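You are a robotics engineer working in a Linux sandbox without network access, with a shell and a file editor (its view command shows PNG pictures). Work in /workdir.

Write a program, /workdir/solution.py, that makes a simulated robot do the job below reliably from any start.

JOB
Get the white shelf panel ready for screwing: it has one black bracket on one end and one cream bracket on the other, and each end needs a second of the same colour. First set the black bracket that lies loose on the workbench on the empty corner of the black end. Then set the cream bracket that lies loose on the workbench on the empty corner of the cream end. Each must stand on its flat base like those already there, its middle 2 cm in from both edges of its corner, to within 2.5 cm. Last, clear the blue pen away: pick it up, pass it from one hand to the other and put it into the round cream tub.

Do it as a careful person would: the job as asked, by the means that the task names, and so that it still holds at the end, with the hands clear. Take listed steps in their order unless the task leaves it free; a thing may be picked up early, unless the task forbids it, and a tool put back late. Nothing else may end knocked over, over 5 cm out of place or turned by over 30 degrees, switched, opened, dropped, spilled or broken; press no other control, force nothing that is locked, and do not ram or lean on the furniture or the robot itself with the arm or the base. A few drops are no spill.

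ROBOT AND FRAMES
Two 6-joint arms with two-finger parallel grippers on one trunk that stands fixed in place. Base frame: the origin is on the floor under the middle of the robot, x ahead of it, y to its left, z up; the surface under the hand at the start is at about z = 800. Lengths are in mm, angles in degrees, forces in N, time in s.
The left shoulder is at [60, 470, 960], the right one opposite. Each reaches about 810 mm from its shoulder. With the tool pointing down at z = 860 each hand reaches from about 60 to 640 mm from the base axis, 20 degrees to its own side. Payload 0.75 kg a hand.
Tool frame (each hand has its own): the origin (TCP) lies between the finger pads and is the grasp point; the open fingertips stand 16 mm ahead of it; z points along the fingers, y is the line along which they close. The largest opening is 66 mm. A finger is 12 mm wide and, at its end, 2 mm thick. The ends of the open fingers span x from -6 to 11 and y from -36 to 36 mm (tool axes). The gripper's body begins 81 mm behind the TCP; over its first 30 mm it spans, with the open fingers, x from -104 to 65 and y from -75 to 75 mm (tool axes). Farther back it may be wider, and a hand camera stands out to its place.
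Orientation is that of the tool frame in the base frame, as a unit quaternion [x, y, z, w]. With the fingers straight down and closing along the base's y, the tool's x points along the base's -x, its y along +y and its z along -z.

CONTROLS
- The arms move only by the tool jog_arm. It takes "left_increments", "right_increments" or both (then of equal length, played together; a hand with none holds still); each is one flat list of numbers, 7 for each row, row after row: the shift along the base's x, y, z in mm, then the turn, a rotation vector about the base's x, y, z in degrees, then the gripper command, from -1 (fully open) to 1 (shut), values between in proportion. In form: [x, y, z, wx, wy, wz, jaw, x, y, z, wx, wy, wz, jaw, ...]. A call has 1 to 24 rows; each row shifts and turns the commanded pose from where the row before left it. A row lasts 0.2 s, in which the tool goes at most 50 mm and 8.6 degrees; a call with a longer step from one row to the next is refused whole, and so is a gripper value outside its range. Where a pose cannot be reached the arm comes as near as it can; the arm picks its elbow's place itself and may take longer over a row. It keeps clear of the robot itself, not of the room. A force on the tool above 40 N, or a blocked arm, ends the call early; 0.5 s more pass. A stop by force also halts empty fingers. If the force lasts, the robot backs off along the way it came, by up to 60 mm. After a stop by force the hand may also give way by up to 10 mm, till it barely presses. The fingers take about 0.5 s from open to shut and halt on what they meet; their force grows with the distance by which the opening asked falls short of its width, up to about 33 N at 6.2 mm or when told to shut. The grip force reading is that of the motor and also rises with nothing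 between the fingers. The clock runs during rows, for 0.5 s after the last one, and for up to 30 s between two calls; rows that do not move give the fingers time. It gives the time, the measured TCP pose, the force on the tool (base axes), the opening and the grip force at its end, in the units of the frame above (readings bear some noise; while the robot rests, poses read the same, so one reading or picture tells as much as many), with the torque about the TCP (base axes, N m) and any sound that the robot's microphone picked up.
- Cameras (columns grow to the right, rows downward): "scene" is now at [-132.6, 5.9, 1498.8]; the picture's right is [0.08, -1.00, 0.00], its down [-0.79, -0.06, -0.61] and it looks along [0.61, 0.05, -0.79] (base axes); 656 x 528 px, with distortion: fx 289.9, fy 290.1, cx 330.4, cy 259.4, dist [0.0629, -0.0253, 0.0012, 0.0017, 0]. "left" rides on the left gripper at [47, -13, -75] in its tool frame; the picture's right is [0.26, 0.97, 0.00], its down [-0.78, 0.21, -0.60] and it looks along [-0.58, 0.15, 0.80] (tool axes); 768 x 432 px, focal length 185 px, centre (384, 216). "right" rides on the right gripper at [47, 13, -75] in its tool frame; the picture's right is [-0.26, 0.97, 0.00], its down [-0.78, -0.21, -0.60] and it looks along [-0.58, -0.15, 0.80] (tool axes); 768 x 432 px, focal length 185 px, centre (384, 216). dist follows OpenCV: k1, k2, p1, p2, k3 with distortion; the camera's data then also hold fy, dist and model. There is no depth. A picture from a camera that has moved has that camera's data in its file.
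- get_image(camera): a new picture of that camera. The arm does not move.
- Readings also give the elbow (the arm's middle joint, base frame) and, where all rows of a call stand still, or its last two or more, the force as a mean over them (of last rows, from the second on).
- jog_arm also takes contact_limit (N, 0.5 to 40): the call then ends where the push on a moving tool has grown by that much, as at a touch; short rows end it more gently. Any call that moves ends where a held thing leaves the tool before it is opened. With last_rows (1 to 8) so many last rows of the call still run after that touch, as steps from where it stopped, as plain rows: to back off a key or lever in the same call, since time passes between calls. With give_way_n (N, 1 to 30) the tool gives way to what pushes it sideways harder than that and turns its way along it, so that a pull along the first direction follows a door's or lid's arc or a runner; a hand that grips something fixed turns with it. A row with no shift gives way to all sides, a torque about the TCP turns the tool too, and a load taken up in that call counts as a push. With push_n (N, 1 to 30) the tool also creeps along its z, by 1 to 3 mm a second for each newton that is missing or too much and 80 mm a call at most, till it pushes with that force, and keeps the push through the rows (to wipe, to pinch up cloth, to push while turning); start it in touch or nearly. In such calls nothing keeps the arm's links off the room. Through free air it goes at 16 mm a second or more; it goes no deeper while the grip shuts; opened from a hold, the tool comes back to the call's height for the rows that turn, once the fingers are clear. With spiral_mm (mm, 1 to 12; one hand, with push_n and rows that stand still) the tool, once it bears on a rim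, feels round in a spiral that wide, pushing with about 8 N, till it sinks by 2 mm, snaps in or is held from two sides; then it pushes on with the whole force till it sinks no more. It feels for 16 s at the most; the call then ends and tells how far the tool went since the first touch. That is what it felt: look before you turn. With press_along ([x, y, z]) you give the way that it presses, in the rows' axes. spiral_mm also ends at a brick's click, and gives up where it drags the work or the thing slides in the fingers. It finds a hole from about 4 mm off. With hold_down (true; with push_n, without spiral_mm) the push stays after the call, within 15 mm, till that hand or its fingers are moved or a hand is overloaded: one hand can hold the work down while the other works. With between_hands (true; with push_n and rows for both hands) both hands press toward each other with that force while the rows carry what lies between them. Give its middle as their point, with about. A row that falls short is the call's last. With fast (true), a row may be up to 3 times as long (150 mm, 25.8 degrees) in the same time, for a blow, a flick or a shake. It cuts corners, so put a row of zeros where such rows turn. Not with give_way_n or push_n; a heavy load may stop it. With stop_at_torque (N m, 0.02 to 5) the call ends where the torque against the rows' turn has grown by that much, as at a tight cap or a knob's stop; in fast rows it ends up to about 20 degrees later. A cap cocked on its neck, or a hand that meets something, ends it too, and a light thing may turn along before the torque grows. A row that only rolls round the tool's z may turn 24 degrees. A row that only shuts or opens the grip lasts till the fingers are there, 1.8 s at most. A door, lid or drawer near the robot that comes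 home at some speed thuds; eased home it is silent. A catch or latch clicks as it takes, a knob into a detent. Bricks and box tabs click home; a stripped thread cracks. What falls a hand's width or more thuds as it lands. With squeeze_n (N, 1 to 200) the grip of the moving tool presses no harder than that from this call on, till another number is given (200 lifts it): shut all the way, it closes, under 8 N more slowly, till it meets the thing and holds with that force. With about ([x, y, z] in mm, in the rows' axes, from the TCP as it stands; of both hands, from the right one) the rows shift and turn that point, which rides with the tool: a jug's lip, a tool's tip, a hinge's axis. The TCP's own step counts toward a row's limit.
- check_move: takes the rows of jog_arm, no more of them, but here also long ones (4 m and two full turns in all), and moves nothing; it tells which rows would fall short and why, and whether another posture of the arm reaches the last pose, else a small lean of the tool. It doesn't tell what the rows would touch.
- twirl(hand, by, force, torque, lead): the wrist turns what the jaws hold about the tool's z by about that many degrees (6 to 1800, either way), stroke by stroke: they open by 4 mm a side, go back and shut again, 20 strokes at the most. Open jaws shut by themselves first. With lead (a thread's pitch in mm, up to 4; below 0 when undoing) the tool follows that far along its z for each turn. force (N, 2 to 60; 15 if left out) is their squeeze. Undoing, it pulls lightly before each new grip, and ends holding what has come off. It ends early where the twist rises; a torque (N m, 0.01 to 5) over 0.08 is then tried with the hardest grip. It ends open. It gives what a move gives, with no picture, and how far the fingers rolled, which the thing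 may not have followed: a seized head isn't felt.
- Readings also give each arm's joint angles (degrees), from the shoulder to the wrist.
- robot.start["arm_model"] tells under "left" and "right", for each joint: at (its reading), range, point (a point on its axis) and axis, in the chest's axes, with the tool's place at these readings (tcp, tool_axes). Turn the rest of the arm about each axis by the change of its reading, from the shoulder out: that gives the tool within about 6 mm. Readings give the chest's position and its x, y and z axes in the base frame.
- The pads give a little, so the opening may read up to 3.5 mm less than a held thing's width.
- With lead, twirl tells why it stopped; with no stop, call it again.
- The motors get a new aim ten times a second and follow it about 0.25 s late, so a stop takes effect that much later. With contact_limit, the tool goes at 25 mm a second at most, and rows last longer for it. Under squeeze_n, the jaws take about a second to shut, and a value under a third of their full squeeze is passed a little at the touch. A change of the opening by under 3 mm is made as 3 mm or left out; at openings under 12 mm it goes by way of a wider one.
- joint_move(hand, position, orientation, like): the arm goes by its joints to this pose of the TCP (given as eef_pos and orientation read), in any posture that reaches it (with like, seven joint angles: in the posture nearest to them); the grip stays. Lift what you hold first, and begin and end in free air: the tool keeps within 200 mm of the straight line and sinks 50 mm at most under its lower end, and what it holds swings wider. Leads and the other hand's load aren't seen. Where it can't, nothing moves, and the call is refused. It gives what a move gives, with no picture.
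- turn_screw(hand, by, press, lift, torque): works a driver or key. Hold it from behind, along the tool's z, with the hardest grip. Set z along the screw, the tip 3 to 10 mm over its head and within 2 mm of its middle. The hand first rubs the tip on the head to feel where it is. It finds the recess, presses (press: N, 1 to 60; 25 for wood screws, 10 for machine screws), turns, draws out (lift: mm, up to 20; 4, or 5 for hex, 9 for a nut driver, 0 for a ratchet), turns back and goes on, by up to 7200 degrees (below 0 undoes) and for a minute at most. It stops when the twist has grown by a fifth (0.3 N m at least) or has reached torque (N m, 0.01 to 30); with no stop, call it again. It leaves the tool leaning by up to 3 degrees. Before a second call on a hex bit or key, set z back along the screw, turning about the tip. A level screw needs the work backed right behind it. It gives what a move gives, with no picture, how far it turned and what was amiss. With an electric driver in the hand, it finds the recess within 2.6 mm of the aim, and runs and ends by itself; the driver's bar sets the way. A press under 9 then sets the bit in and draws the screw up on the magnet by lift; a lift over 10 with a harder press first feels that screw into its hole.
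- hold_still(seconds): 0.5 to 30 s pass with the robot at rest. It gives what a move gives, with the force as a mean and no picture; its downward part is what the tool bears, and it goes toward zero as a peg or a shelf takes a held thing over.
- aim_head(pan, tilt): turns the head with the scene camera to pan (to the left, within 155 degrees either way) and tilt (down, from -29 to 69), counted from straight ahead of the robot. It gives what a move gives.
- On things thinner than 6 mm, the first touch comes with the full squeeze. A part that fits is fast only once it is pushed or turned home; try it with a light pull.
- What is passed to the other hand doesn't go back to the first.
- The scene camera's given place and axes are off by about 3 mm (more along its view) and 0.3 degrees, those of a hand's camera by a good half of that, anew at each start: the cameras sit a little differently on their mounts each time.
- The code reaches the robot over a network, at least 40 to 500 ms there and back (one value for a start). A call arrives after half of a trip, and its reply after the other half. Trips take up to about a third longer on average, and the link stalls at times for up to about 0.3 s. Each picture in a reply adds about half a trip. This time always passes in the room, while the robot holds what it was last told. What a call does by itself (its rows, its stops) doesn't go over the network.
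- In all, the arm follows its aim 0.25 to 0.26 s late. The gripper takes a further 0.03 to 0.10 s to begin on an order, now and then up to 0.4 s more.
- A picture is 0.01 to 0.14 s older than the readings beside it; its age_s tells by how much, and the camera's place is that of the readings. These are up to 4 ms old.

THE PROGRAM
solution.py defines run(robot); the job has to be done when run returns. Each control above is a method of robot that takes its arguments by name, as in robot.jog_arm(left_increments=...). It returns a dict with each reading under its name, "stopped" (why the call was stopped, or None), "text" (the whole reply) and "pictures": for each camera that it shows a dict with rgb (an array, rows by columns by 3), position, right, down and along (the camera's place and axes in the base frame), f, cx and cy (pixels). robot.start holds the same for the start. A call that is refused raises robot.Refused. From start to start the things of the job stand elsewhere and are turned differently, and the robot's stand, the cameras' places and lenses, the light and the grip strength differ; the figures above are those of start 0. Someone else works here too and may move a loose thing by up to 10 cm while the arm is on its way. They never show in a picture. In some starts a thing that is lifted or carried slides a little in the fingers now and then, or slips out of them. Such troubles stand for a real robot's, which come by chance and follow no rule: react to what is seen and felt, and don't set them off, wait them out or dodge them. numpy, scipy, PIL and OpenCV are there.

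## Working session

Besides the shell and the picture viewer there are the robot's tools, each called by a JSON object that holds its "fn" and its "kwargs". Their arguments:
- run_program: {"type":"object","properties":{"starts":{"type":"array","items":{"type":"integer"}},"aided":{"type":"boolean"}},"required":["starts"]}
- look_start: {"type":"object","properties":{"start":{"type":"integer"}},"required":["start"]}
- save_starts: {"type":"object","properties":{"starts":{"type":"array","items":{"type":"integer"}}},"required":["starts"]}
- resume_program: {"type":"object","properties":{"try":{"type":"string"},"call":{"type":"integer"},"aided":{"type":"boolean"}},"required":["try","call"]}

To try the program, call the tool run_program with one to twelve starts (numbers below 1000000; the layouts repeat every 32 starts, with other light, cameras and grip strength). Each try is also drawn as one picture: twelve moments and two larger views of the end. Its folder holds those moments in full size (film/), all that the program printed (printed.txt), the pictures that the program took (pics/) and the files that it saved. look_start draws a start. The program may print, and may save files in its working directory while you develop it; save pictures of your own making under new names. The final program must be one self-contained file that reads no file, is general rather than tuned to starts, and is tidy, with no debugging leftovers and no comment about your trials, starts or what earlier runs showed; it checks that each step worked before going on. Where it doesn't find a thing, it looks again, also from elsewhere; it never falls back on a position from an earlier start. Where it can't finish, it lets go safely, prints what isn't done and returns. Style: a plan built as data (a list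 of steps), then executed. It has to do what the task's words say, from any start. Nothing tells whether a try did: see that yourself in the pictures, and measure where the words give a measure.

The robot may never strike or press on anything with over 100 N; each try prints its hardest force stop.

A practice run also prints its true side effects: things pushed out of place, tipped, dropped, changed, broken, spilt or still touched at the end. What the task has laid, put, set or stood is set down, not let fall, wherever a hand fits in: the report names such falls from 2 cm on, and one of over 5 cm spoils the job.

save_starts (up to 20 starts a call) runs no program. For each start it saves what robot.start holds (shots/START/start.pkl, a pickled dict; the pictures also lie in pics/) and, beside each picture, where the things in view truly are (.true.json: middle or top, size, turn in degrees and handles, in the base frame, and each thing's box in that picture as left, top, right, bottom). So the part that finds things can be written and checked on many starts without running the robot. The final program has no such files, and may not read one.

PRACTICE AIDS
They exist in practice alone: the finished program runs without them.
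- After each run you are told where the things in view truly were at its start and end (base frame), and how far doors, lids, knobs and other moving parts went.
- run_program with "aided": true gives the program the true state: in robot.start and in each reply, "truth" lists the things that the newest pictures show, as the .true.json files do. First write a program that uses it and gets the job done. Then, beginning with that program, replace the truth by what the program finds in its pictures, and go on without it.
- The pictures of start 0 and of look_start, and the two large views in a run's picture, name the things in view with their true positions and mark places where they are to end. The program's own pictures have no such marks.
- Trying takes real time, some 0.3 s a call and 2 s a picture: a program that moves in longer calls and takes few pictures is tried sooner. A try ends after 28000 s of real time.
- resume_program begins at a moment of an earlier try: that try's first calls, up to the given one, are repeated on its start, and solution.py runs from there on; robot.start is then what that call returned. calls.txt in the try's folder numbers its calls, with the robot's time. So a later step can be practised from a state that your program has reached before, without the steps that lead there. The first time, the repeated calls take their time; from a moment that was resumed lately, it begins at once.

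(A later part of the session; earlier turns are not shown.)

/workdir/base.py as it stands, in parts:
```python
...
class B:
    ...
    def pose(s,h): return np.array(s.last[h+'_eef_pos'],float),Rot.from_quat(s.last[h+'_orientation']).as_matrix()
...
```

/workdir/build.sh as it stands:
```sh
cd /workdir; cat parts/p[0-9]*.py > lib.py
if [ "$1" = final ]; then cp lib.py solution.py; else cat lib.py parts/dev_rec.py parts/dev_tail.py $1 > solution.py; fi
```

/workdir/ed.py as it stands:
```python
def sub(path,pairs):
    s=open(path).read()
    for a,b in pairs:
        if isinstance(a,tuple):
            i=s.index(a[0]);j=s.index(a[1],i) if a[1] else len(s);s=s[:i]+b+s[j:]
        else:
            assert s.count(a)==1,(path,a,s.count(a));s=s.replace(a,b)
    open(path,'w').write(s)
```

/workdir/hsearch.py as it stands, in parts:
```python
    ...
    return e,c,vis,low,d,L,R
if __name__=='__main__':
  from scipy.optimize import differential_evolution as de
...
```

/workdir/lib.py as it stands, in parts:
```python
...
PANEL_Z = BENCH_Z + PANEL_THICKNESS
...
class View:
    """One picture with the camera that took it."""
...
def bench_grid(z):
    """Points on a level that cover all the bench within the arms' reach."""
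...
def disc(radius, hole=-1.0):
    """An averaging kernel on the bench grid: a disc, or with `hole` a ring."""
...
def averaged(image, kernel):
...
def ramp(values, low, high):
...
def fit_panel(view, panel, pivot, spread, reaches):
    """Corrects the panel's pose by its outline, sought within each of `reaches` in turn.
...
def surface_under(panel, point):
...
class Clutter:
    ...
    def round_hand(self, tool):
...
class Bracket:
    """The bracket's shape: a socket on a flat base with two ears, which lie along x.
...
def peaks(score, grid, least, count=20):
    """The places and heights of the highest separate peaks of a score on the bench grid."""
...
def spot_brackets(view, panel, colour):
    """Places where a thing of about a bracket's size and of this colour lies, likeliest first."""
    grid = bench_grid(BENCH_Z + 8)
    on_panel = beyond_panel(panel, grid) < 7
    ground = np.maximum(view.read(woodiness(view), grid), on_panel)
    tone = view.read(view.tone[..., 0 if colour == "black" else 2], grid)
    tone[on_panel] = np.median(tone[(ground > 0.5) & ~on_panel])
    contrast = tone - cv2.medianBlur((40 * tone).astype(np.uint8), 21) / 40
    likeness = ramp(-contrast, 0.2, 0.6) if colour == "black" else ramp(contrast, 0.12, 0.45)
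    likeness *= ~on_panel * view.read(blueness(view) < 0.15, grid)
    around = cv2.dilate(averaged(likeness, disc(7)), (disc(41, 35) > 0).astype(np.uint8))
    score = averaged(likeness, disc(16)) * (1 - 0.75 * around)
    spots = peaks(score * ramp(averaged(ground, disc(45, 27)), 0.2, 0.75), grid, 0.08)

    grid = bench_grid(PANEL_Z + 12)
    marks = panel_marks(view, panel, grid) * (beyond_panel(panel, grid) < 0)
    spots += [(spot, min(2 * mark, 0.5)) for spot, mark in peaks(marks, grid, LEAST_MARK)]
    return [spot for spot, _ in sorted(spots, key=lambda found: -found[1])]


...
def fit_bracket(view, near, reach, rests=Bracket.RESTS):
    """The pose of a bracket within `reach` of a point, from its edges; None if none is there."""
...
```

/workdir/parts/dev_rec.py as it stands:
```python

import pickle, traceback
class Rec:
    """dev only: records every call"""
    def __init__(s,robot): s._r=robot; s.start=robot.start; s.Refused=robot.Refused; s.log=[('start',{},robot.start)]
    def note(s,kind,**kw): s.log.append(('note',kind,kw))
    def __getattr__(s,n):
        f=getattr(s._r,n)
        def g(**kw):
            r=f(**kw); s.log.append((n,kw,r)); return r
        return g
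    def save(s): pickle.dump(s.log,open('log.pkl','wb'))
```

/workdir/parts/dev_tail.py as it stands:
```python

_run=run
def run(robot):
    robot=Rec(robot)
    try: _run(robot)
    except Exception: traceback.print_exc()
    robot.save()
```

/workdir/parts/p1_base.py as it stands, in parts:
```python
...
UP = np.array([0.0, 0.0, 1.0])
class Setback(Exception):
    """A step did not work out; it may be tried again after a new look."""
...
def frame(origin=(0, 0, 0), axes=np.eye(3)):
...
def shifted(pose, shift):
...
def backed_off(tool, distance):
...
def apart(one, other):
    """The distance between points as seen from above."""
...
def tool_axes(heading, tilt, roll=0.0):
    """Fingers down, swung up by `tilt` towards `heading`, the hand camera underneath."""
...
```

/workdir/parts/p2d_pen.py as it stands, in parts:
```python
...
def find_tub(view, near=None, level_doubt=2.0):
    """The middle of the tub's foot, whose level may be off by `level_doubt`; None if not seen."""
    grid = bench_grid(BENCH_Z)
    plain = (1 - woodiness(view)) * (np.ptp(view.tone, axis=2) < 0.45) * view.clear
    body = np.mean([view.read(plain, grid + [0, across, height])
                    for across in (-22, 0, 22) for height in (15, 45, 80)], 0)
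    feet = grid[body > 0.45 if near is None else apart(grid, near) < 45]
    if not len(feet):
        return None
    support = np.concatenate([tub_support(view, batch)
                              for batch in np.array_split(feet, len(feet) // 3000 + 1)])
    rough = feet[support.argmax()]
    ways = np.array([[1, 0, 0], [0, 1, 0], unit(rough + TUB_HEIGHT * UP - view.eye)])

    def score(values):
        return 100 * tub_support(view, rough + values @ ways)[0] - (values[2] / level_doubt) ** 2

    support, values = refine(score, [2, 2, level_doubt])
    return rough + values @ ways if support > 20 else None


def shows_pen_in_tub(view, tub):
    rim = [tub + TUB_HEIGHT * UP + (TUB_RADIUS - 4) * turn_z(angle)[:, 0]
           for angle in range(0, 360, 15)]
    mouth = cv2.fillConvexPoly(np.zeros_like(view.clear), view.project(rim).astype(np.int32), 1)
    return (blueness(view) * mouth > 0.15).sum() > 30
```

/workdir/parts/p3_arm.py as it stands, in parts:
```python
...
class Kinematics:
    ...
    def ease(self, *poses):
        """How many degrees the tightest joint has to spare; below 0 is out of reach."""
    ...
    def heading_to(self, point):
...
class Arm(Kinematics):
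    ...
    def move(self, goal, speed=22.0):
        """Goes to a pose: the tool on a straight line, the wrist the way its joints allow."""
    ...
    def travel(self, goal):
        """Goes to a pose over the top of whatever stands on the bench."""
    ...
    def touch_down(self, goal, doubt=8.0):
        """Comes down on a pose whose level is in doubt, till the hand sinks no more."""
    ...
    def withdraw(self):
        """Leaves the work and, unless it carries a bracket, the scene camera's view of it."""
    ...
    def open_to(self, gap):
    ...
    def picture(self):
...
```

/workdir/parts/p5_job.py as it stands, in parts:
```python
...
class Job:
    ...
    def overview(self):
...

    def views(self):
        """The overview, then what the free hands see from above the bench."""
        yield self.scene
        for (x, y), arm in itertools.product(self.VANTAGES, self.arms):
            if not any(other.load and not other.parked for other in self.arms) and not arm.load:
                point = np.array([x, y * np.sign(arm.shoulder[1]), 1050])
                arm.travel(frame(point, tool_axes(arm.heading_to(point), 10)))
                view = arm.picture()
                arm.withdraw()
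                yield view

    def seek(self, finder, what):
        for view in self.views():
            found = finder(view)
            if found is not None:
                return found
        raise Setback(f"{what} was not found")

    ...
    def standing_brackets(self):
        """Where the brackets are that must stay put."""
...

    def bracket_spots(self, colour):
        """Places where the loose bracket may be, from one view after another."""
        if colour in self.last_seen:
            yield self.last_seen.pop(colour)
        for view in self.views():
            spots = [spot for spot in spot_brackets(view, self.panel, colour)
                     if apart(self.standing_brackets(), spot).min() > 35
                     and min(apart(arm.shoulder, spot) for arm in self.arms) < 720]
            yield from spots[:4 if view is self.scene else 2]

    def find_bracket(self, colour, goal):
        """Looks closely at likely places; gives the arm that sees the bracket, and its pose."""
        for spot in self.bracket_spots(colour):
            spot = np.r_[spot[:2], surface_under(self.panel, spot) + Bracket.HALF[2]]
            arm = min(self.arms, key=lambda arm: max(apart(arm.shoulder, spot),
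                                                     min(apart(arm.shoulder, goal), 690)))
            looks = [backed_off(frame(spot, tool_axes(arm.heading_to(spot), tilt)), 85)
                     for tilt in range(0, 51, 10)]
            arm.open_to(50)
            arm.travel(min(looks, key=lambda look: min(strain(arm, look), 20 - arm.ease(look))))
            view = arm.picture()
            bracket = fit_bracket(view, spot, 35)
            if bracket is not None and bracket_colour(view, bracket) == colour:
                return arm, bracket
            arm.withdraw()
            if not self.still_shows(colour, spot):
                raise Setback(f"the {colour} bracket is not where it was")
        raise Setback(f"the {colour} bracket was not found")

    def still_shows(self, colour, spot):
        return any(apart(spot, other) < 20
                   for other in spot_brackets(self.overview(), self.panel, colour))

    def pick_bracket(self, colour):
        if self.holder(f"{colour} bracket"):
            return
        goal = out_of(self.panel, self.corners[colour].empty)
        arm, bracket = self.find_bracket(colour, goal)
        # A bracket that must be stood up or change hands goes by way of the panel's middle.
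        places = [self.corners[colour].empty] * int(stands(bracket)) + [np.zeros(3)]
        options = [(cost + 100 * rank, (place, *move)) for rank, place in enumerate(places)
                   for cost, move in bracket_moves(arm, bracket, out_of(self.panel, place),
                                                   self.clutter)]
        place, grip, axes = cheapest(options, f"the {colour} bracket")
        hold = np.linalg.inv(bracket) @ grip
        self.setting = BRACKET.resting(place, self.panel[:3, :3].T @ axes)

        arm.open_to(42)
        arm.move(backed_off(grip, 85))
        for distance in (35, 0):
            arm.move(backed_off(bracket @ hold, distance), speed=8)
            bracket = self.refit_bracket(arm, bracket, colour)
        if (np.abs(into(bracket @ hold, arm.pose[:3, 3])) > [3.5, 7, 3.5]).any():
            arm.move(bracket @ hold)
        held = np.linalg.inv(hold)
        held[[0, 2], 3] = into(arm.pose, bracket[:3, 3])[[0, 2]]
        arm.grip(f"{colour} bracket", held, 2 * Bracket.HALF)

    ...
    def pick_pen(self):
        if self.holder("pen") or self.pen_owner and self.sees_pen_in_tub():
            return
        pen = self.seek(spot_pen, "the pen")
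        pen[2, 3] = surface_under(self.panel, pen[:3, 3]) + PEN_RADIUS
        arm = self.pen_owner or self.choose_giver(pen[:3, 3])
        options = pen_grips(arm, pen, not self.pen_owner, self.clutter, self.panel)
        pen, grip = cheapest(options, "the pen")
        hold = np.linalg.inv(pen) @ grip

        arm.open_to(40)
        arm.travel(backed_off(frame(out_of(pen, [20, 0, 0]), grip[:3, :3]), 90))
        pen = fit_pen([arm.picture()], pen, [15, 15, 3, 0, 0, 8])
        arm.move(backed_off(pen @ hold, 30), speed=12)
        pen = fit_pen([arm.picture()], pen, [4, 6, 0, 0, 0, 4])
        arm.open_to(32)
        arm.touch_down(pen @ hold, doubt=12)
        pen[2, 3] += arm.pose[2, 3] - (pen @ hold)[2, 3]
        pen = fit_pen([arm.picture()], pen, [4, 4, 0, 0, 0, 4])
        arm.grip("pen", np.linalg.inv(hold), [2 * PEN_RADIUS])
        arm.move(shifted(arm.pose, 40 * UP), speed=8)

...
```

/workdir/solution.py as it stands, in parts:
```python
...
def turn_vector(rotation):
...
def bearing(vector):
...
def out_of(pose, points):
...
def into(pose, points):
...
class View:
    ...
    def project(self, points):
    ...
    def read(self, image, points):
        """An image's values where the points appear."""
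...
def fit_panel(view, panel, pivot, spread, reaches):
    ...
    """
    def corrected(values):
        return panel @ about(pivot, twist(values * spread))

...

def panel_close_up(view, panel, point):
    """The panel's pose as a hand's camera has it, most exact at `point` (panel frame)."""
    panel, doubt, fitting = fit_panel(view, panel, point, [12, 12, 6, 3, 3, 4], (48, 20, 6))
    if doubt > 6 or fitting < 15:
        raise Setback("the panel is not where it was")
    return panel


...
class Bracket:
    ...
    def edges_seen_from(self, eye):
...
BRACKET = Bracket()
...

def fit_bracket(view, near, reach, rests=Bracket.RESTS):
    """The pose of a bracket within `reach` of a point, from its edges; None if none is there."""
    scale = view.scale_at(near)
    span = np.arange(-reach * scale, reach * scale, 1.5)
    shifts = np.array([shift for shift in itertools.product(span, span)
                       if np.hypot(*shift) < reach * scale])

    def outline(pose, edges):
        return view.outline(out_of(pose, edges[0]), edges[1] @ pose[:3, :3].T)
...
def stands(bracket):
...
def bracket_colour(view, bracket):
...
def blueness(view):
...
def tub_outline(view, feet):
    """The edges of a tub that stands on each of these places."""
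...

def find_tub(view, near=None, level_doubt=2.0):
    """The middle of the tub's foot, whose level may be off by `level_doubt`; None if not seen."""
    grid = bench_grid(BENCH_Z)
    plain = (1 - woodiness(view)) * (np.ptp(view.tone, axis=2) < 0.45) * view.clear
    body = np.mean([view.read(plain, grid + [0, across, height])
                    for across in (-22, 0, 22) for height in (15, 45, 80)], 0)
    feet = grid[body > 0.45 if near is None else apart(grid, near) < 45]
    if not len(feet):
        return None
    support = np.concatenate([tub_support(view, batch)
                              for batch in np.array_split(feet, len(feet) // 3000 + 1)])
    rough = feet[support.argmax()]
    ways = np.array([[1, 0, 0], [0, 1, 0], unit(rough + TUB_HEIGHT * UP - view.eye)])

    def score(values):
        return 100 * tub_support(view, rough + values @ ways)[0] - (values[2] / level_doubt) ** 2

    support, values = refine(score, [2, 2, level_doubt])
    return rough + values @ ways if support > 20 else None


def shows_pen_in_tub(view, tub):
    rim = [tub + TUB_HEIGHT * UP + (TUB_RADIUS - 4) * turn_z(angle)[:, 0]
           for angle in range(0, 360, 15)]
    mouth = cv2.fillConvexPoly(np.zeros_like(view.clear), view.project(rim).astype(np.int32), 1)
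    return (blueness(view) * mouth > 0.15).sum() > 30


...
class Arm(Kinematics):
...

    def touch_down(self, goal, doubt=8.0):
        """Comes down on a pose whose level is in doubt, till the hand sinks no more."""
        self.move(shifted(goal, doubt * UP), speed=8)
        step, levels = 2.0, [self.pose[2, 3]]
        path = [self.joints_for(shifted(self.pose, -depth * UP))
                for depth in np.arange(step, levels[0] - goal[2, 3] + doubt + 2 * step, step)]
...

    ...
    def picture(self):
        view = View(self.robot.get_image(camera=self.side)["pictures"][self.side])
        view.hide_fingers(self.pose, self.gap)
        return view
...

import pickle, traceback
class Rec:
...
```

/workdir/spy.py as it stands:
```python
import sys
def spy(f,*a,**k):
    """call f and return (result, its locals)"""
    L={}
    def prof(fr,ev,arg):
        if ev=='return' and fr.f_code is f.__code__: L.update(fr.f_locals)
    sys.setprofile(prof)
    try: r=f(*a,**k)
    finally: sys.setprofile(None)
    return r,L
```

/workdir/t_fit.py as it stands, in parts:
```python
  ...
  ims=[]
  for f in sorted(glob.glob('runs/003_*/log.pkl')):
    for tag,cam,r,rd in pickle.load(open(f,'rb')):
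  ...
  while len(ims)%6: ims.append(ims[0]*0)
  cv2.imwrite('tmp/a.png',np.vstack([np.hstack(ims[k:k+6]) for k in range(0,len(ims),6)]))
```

{"fn": "run_program", "kwargs": {"starts": [1], "aided": true}}

```text
start 1: the program ran to its end; ended at 220 s after 142 calls; force stops 0; side effects: none; picture: runs/007_start1/film.png
truly, at the start (base frame, mm): shelf bracket middle [322.0, -207.0, 809.0], turned -84.0 degrees; shelf panel face top [382.0, 7.0, 810.0], turned -45.0 degrees; shelf bracket middle [453.0, 140.0, 809.0], turned -90.0 degrees; ballpoint pen middle [324.0, -127.0, 804.0], turned 95.0 degrees; screw tub middle [639.0, 234.0, 843.0], turned 132.0 degrees; shelf bracket middle [242.0, 91.0, 819.0], turned -90.0 degrees; shelf panel middle [382.0, 7.0, 805.0], turned -45.0 degrees; shelf bracket middle [529.0, -79.0, 819.0], turned -135.0 degrees; crumpled paper wipe middle [435.0, 407.0, 812.0], its own corners [[419.0, 455.0, 808.0], [402.0, 350.0, 805.0], [475.0, 361.0, 813.0], [450.0, 468.0, 815.0]], 67% lying open; steel pincers middle [443.0, 442.0, 805.0], turned -155.0 degrees; pincers handle middle [448.0, 456.0, 804.0], turned to -0.0 degrees (shut 0.0, open 30.0); spray button middle [705.0, 140.0, 915.0], slid to -0.0 (shut 0.0, open 4.0); sprayer collar middle [705.0, 140.0, 898.0], turned 110.0 degrees
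truly, at the end (base frame, mm): shelf bracket middle [458.0, -138.0, 819.0], turned -83.0 degrees; shelf panel face top [383.0, 7.0, 810.0], turned -45.0 degrees; shelf bracket middle [309.0, 149.0, 819.0], turned -107.0 degrees; ballpoint pen middle [624.0, 221.0, 866.0], turned 16.0 degrees; screw tub middle [645.0, 229.0, 843.0], turned 131.0 degrees; screw box middle [365.0, 579.0, 828.0], turned -66.0 degrees; crumpled paper wipe middle [435.0, 407.0, 812.0], its own corners [[419.0, 455.0, 808.0], [402.0, 350.0, 805.0], [475.0, 361.0, 813.0], [450.0, 468.0, 815.0]], 67% lying open; pincers handle middle [448.0, 456.0, 804.0], turned to -0.0 degrees (shut 0.0, open 30.0); steel pincers middle [443.0, 442.0, 805.0], turned -155.0 degrees; plastic sliver middle [479.0, 551.0, 803.0], turned -61.0 degrees; notched plastic strip middle [414.0, 686.0, 801.0], turned -64.0 degrees; marking gauge strip middle [556.0, 446.0, 804.0], turned -102.0 degrees; long drawer board middle [626.0, -454.0, 885.0], turned -6.0 degrees; long drawer board middle [626.0, -452.0, 875.0], turned -6.0 degrees; long drawer board middle [628.0, -453.0, 865.0], turned -6.0 degrees; long drawer board middle [627.0, -449.0, 855.0], turned -6.0 degrees
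truly, parts that move: pincers handle turns from 0 (shut) to 30 (open) degrees: -0 at the start, -0 to -0 on the way, -0 at the end; spray button slides from 0 (shut) to 4 (open) mm: -0 at the start, -0 to -0 on the way, -0 at the end; tape hook slides from 0 (shut) to 400 (open) mm: -0 at the start, -0 to -0 on the way, -0 at the end; tape lock slides from 0 (shut) to 7 (open) mm: 0 at the start, 0 to 0 on the way, 0 at the end
```

View /workdir/runs/007_start1/film.png

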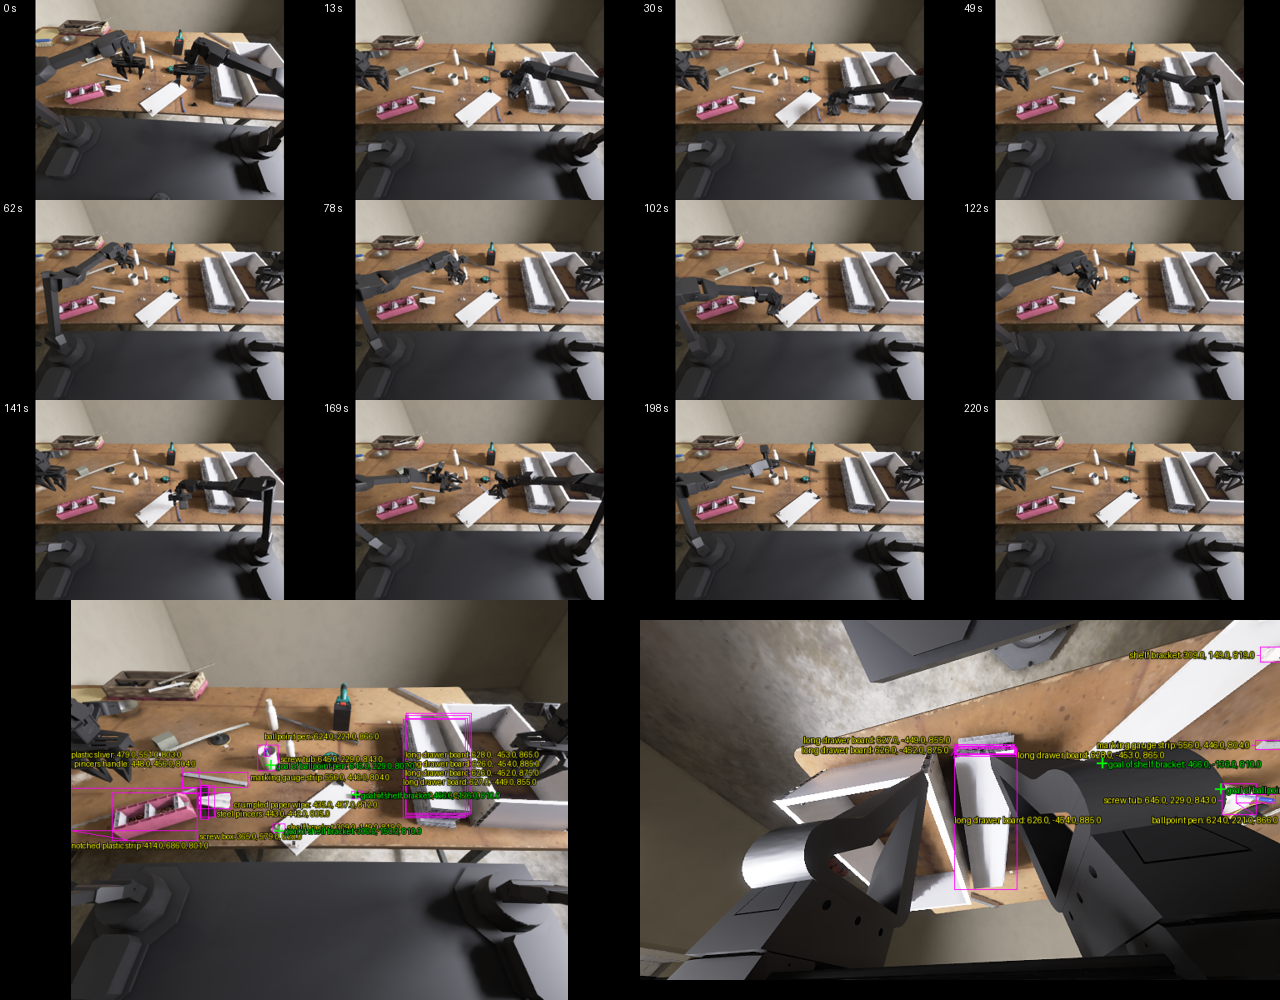

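```bash
cd /workdir && cat runs/007_start1/printed.txt; cat > replay.py <<'E'
"""replay.py RUN [v] : replays the run's own solution against its log, printing measurements; tmp/r_*.png overlays"""
import sys,pickle,types,numpy as np,cv2,glob,os
from spy import spy
np.set_printoptions(precision=1,suppress=True,linewidth=220)
class End(BaseException): pass
class Fake:
    class Refused(Exception): pass
    def __init__(s,log): s.log=[l for l in log if l[0]!='note']; s.start=log[0][2]; s.i=0; s.truth=[]
    def __getattr__(s,n):
        def g(**kw):
            s.i+=1
            if s.i>=len(s.log) or s.log[s.i][0]!=n: print('DIVERGED',s.i,n); raise End
            r=s.log[s.i][2]
            if isinstance(r,str): raise s.Refused(r)
            if n=='get_image': s.truth=r.get('truth',[])
            return r
        return g
def replay(run,verbose=True,src=None,hook=None):
    M=types.ModuleType('m');exec(open(src or run+'/solution.py').read().split('import pickle, traceback')[0],M.__dict__)
    R=Fake(pickle.load(open(run+'/log.pkl','rb')));out=[];ims=[]
    def tr(name,p):
        c=[t for t in R.truth if t['name']==name and 'centre' in t]
        return (p-min(c,key=lambda t:np.linalg.norm(p-t['centre']))['centre']).round(0) if c else ''
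    def show(v,pts,label):
        im=np.ascontiguousarray(v.rgb[...,::-1].astype(np.uint8))
        for p in pts:
            if np.abs(p).max()<2000: cv2.circle(im,tuple(p.round().astype(int).tolist()),1,(0,255,0),-1)
        cv2.putText(im,f'{R.i} {label}',(5,28),0,1,(0,255,255),2);ims.append((R.i,im))
    def wrap(name,rep,owner=None):
        owner=owner or M;f=getattr(owner,name)
        def g(*a,**k):
            L={};old=sys.getprofile()
            def prof(fr,ev,arg):
                if ev=='return' and fr.f_code is f.__code__: L.update(fr.f_locals)
            sys.setprofile(prof);r=None
            try: r=f(*a,**k);return r
            finally:
                sys.setprofile(None)
                try: t=rep(r,L)
                except Exception as e: t='?'+repr(e)
                if hook: hook(name,r,L,R,M)
                if t is not None:
                    out.append(f'{R.i} {name} {t}')
                    if verbose: print(out[-1])
                sys.setprofile(old)
        setattr(owner,name,g)
    def r_br(r,L):
        p=L['pose'];v=L['view'];show(v,v.project(M.out_of(p,M.BRACKET.edges_seen_from(M.into(p,v.eye))[0][::2])),'br')
        return f"sup {L['support']:.0f} {M.bracket_colour(v,p)} up={int(M.stands(p))} yaw {M.bearing(p[:3,0]):.0f} d {p[:3,3]-L['near']} err {tr('shelf bracket',p[:3,3])}"
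    def r_pa(r,L):
        v=L['view'];p=L['panel'];h=np.array([[1,1,0],[1,-1,0],[-1,-1,0],[-1,1,0],[1,1,0]])*[175,68.5,0]
        show(v,v.project(M.out_of(p,np.concatenate([np.linspace(a,b,30) for a,b in zip(h,h[1:])]))),'panel')
        return f"doubt {L['doubt']:.1f} n {L['fitting']} at {M.out_of(p,L['point'])} rot {M.turn_vector(p[:3,:3])}"
    def r_pen(r,L):
        p=L['corrected'](L['fit'].x) if 'fit' in L else L['pen']
        for v in L['views']: show(v,v.project(M.out_of(p,np.linspace(*M.PEN_ENDS,12))),'pen')
        return f"x {L['fit'].x*L['spread']} res {np.abs(L['fit'].fun).max():.1f} ends {[s[1].astype(int).tolist() for s in L['streaks']]} err {tr('ballpoint pen',p[:3,3])}" if 'fit' in L else 'unseen'
    def r_tub(r,L):
        if 'ways' not in L: return 'none'
        p=L['rough']+L['values']@L['ways'];show(L['view'],M.tub_outline(L['view'],p)[0][0][::2],'tub')
        return f"sup {L['support']:.0f} {p} err {tr('screw tub',p+[0,0,43])}"
    wrap('fit_bracket',r_br);wrap('panel_close_up',r_pa);wrap('fit_pen',r_pen);wrap('find_tub',r_tub)
    wrap('shows_pen_in_tub',lambda r,L:f"{(M.blueness(L['view'])*L['mouth']>.15).sum()}")
    wrap('touch_down',lambda r,L:f"{np.array(L['levels'])-L['goal'][2,3]} xy {L['self'].pose[:2,3]-L['goal'][:2,3]}",M.Arm)
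    wrap('grip',lambda r,L:f"{L['self'].side} gap {L['self'].gap} held {L['pose'][:3,3]} q {L['self'].joints.round()} tilt {np.degrees(np.arccos(-L['self'].pose[2,2])):.0f}",M.Arm)
    M.print=lambda *a:(out.append(f'{R.i} >>> {a[0]}'),verbose and print(out[-1]))
    try: M.run(R)
    except End: pass
    return out,ims,R,M
def montage(ims,cols=4,w=384,path='tmp/a.png'):
    ims=[cv2.resize(i,(w,w*9//16),interpolation=cv2.INTER_AREA) for _,i in ims]
    while len(ims)%cols: ims.append(ims[0]*0)
    cv2.imwrite(path,np.vstack([np.hstack(ims[k:k+cols]) for k in range(0,len(ims),cols)]))
if __name__=='__main__':
    run=glob.glob('runs/'+sys.argv[1])[0];lo,hi=map(int,sys.argv[2:4]) if len(sys.argv)>3 else (0,9999)
    out,ims,R,M=replay(run,False)
    print('\n'.join(o for o in out if lo<=int(o.split()[0])<=hi))
    ims=[x for x in ims if lo<=x[0]<=hi]
    if ims: montage(ims,*((2,640) if len(ims)<=4 else (3,448) if len(ims)<=9 else (4,352)))
E
python replay.py 007_start1
```

```text
10 fit_bracket sup 130 black up=1 yaw 97 d [  9.4 -14.4  -0.6] err [ 2. -3. -0.]
15 fit_bracket sup 115 black up=1 yaw 97 d [-2.   5.5 -3.3] err [ 0.  2. -4.]
17 fit_bracket sup 112 black up=1 yaw 97 d [-0.8  0.1 -2.2] err [-0.  2. -6.]
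18 grip right gap 18.6 held [ 2.4 -0.  12.9] q [ 45.  19. 114.   0.  46. 128.] tilt 0
21 panel_close_up doubt 2.9 n 31 at [ 456.7 -133.6  819.2] rot [ -0.8  -0.6 -45.6]
28 touch_down [ 8.2  3.6  1.2 -2.3 -2.9 -2.9] xy [ 1.  -1.8]
31 fit_bracket sup 144 black up=1 yaw 97 d [-0.7 -1.7 -0.6] err [-1.  1. -3.]
31 panel_close_up doubt 2.6 n 44 at [ 457.1 -134.7  819.3] rot [ -1.3  -0.9 -45.7]
40 fit_bracket sup 31 cream up=0 yaw 153 d [ 16.8 -11.9   1.8] err [182.  69.   2.]
49 fit_bracket sup 114 cream up=1 yaw 88 d [ 1.4  6.6 -2.6] err [-2.  4. -2.]
54 fit_bracket sup 126 cream up=1 yaw 87 d [ 1.1 -0.8  3.1] err [-0.  3.  1.]
56 fit_bracket sup 112 cream up=1 yaw 89 d [ 1.   0.5 -1.6] err [ 1.  3. -1.]
57 grip left gap 18.6 held [ 2.5  0.  11. ] q [ 40.  40.  76.  -0.  64. 127.] tilt 0
60 panel_close_up doubt 3.1 n 23 at [307.3 154.6 819.7] rot [  1.2   0.7 -46.2]
71 touch_down [ 9.4  7.4  4.9  4.5  2.3  0.8 -1.5 -3.  -3.  -3.2] xy [ 3.4 -1.9]
74 fit_bracket sup 51 cream up=1 yaw 73 d [-1.6  1.7 -6. ] err [ 0.  5. -8.]
74 panel_close_up doubt 2.2 n 38 at [307.5 155.4 819.8] rot [  0.2   0.4 -46.6]
79 find_tub sup 45 [645.5 234.4 800.2] err [1. 5. 0.]
84 fit_pen x [10.1 -1.  -0.2  0.   0.  -1.1] res 0.7 ends [[1, 1]] err [1. 0. 0.]
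86 fit_pen x [-0.5  1.1 -0.   0.   0.   0.3] res 0.2 ends [[1, 1]] err [1. 1. 0.]
97 touch_down [12.5 10.   7.8  5.9  3.9  3.   1.   0.8  0.7] xy [2.4 1.4]
98 fit_pen x [-0.2  0.3  0.   0.   0.   0.1] res 0.2 ends [[1, 1]] err [0. 1. 1.]
99 grip right gap 8.0 held [-38.   -0.   11.4] q [  49.   33.   91.    0.   56. -136.] tilt 0
109 fit_pen x [-7.8  8.1 11.6 -0.  -0.1 -0.8] res 1.0 ends [[1, 0], [0, 0]] err [ 2. -3.  9.]
111 fit_pen x [ 0.1  0.6 -0.  -0.  -0.1 -0.3] res 0.2 ends [[1, 0]] err [ 3. -3.  8.]
113 fit_pen x [ 0.3  1.  -0.1 -0.  -0.1 -0.1] res 0.3 ends [[1, 0]] err [ 4. -3.  8.]
114 grip left gap 9.0 held [27.5  0.  36.5] q [  40.   24.   95.   95.   48. -115.] tilt 75
122 find_tub sup 32 [639.8 232.5 797.4] err [-5.  3. -3.]
122 fit_pen x [ 0.3  0.5 -0.3  0.   0.5 -0.7] res 0.5 ends [[0, 1]] err [ 4.  1. -3.]
134 touch_down [ 9.4  5.7  3.5  2.2  0.8 -0.4 -1.4 -1.5] xy [1.2 0.1]
140 find_tub sup 42 [639.7 232.6 798. ] err [-5.  4. -2.]
140 shows_pen_in_tub 219
```

View /workdir/tmp/a.png

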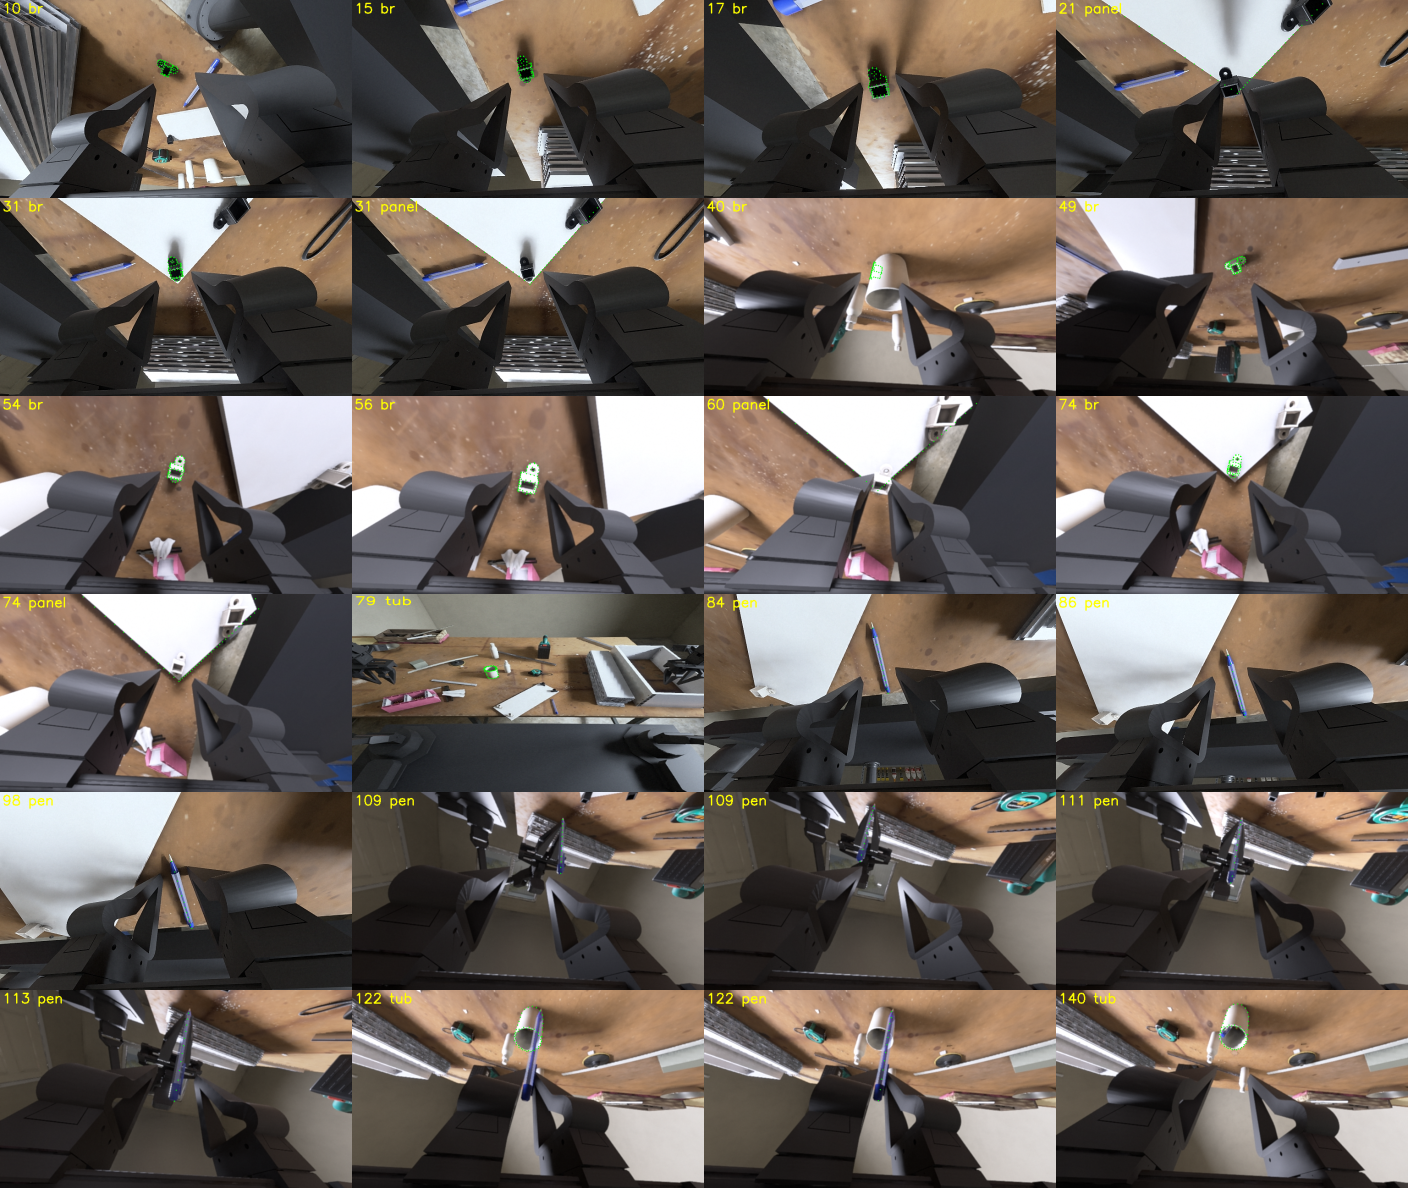

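```bash
cd /workdir && python - <<'E'
from ed import sub
sub('parts/p2c_bracket.py',[
(("    around = cv2.dilate","\n    grid = bench_grid(PANEL_Z + 12)"),'''    foreign = averaged(np.maximum(likeness, 1 - ground), disc(9))
    attached = cv2.dilate(foreign, (disc(43, 37) > 0).astype(np.uint8))
    score = averaged(likeness, disc(16)) * (1 - 0.75 * attached)
    spots = peaks(score * ramp(averaged(ground, disc(45, 27)), 0.2, 0.75), grid, 0.08)
'''),])
E
sh build.sh; python t_sp.py; python - <<'E'
from lib import *;import pickle;from spy import spy
log=pickle.load(open('runs/007_start1/log.pkl','rb'));ims=[]
for i,(n,k,r) in enumerate(log):
    if n=='get_image' and 122<i<138:
        v=View(r['pictures'][k['camera']]);t,L=spy(find_tub,v,np.array([645,234,800.]));print(i,k,t,L['support'])
        ims.append(cv2.resize(v.rgb[90:290,150:400] if k['camera']=='scene' else v.rgb[:,114:654],(450,360))[...,::-1])
cv2.imwrite('tmp/a.png',np.hstack(ims))
E
```

```text
124 {'camera': 'left'} [645.75959499 241.1289019  799.60679951] 23.327940713433183
125 {'camera': 'scene'} [645.34318755 234.71160586 799.99123608] 38.3314763059749
135 {'camera': 'scene'} None 12.105114328433055Traceback (most recent call last):
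  File "/workdir/t_sp.py", line 5, in <module>
    vals,_,n=fit_to_panel(lambda x:(v,p@frame([x[0],x[1],0],turn_z(x[2]))),np.zeros(3),np.diag([400,400,25]),(7,4));p=p@frame([*vals[:2],0],turn_z(vals[2]));off=p[:3,3]-T['panel']['centre'];off[2]=0
             ^^^^^^^^^^^^
NameError: name 'fit_to_panel' is not defined. Did you mean: 'fit_panel'?
[ WARN:0@0.736] global loadsave.cpp:1063 imwrite_ Unsupported depth image for selected encoder is fallbacked to CV_8U.
```

View /workdir/tmp/a.png

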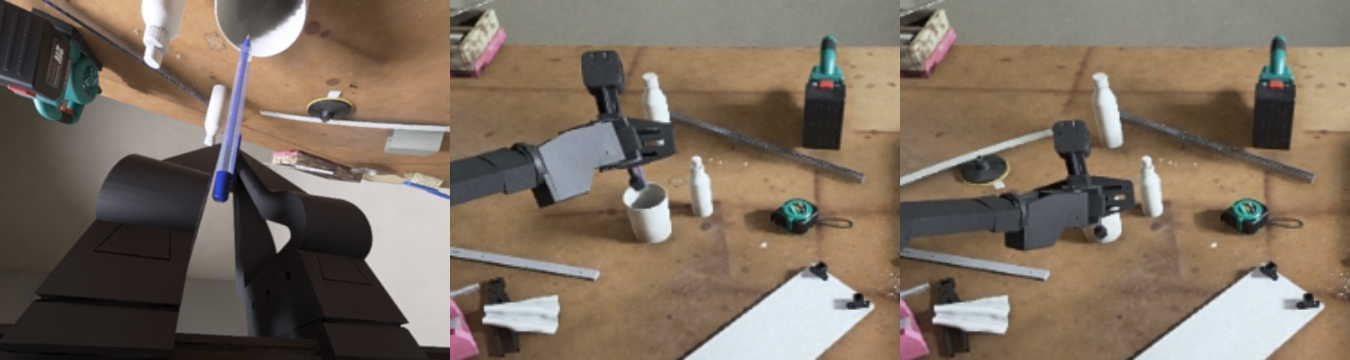

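```bash
cd /workdir && python - <<'E'
from ed import sub
sub('t_sp.py',[(("    vals,_,n=","off=p"),"    p=fit_panel(v,p,np.zeros(3),[20,20,0,0,0,5],(7,4))[0];")])
sub('parts/p5_job.py',[
(("    def views(self):","            found = finder"),'''    def hand_views(self):
        """What the free hands see from above the bench, one picture after another."""
        for (x, y), arm in itertools.product(self.VANTAGES, self.arms):
            if all(other.parked for other in self.arms) and not arm.load:
                point = np.array([x, y * np.sign(arm.shoulder[1]), 1050])
                arm.travel(frame(point, tool_axes(arm.heading_to(point), 10)))
                view = arm.picture()
                arm.withdraw()
                yield view

    def seek(self, finder, what):
        for view in itertools.chain([self.scene], self.hand_views()):
'''),
(("    def bracket_spots","    def pick_bracket"),'''    def bracket_spots(self, colour):
        """Places where the loose bracket may be, each the likeliest in a new picture."""
        if colour in self.last_seen:
            yield self.last_seen.pop(colour)
        known = list(self.standing_brackets())
        for view in itertools.chain((self.overview() for _ in range(4)), self.hand_views()):
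            for spot in spot_brackets(view, self.panel, colour):
                if (apart(np.array(known), spot).min() > 35
                        and min(apart(arm.shoulder, spot) for arm in self.arms) < 720):
                    known.append(spot)
                    yield spot
                    break

    def inspect(self, arm, spot, colour):
        """The bracket's pose, seen from a safe height and then close by; None if it isn't there."""
        arm.open_to(50)
        for height, reach in ((175, 45), (80, 20)):
            spot = np.r_[spot[:2], surface_under(self.panel, spot) + Bracket.HALF[2]]
            looks = [backed_off(frame(spot, tool_axes(arm.heading_to(spot), tilt)),
                                height / np.cos(np.radians(tilt))) for tilt in range(0, 41, 5)]
            arm.travel(min(looks, key=lambda look: self.clutter.round_hand(look)
                           - min(arm.ease(look), 15)))
            view = arm.picture()
            bracket = fit_bracket(view, spot, reach)
            if bracket is None or bracket_colour(view, bracket) != colour:
                return None
            spot = bracket[:3, 3]
        return bracket

    def find_bracket(self, colour, goal):
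        """Gives the arm that is best placed to take the bracket, and its pose as seen by it."""
        for spot in self.bracket_spots(colour):
            arm = min(self.arms, key=lambda arm: max(apart(arm.shoulder, spot),
                                                     min(apart(arm.shoulder, goal), 690)))
            bracket = self.inspect(arm, spot, colour)
            if bracket is not None:
                return arm, bracket
            arm.withdraw()
        raise Setback(f"the {colour} bracket was not found")

'''),
(("        arm.picture()\n        self.overview()","        arm.open_to(40)\n        arm.move(shifted(arm.pose, 70"),'''        if not (tub_is_at(self.overview(), self.tub, 6) or tub_is_at(arm.picture(), tub, 14)):
            raise Setback("the tub is not where it was")
        arm.touch_down(shifted(inside, 2 * UP), doubt=12)
        if not tub_is_at(arm.picture(), tub, 20):
            raise Setback("the tub is not round the pen")
'''),
])
sub('parts/p2d_pen.py',[("def shows_pen_in_tub",'''def tub_is_at(view, place, tolerance):
    tub = find_tub(view, place, level_doubt=4.0)
    return tub is not None and apart(tub, place) < tolerance


def shows_pen_in_tub'''),("support > 20 else","support > (23 if near is None else 16) else")])
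sub('parts/dev_rec.py',[("            r=f(**kw); s.log","            try: r=f(**kw)\n            except s.Refused as e: s.log.append((n,kw,str(e))); raise\n            s.log")])
E
sh build.sh; python t_sp.py
```

```text
13 black 0.68 0.74 [633, 291] | 66 black 0.75 0.76 [623, 255] | 82 black 0.60 0.63 [561, 277] | black [[0.6  0.66 0.75 0.86 0.91]
 [0.2  0.26 0.5  0.63 0.76]]
cream [[0.49 0.54 0.64 0.73 0.78]
 [0.21 0.23 0.27 0.41 0.48]]
```

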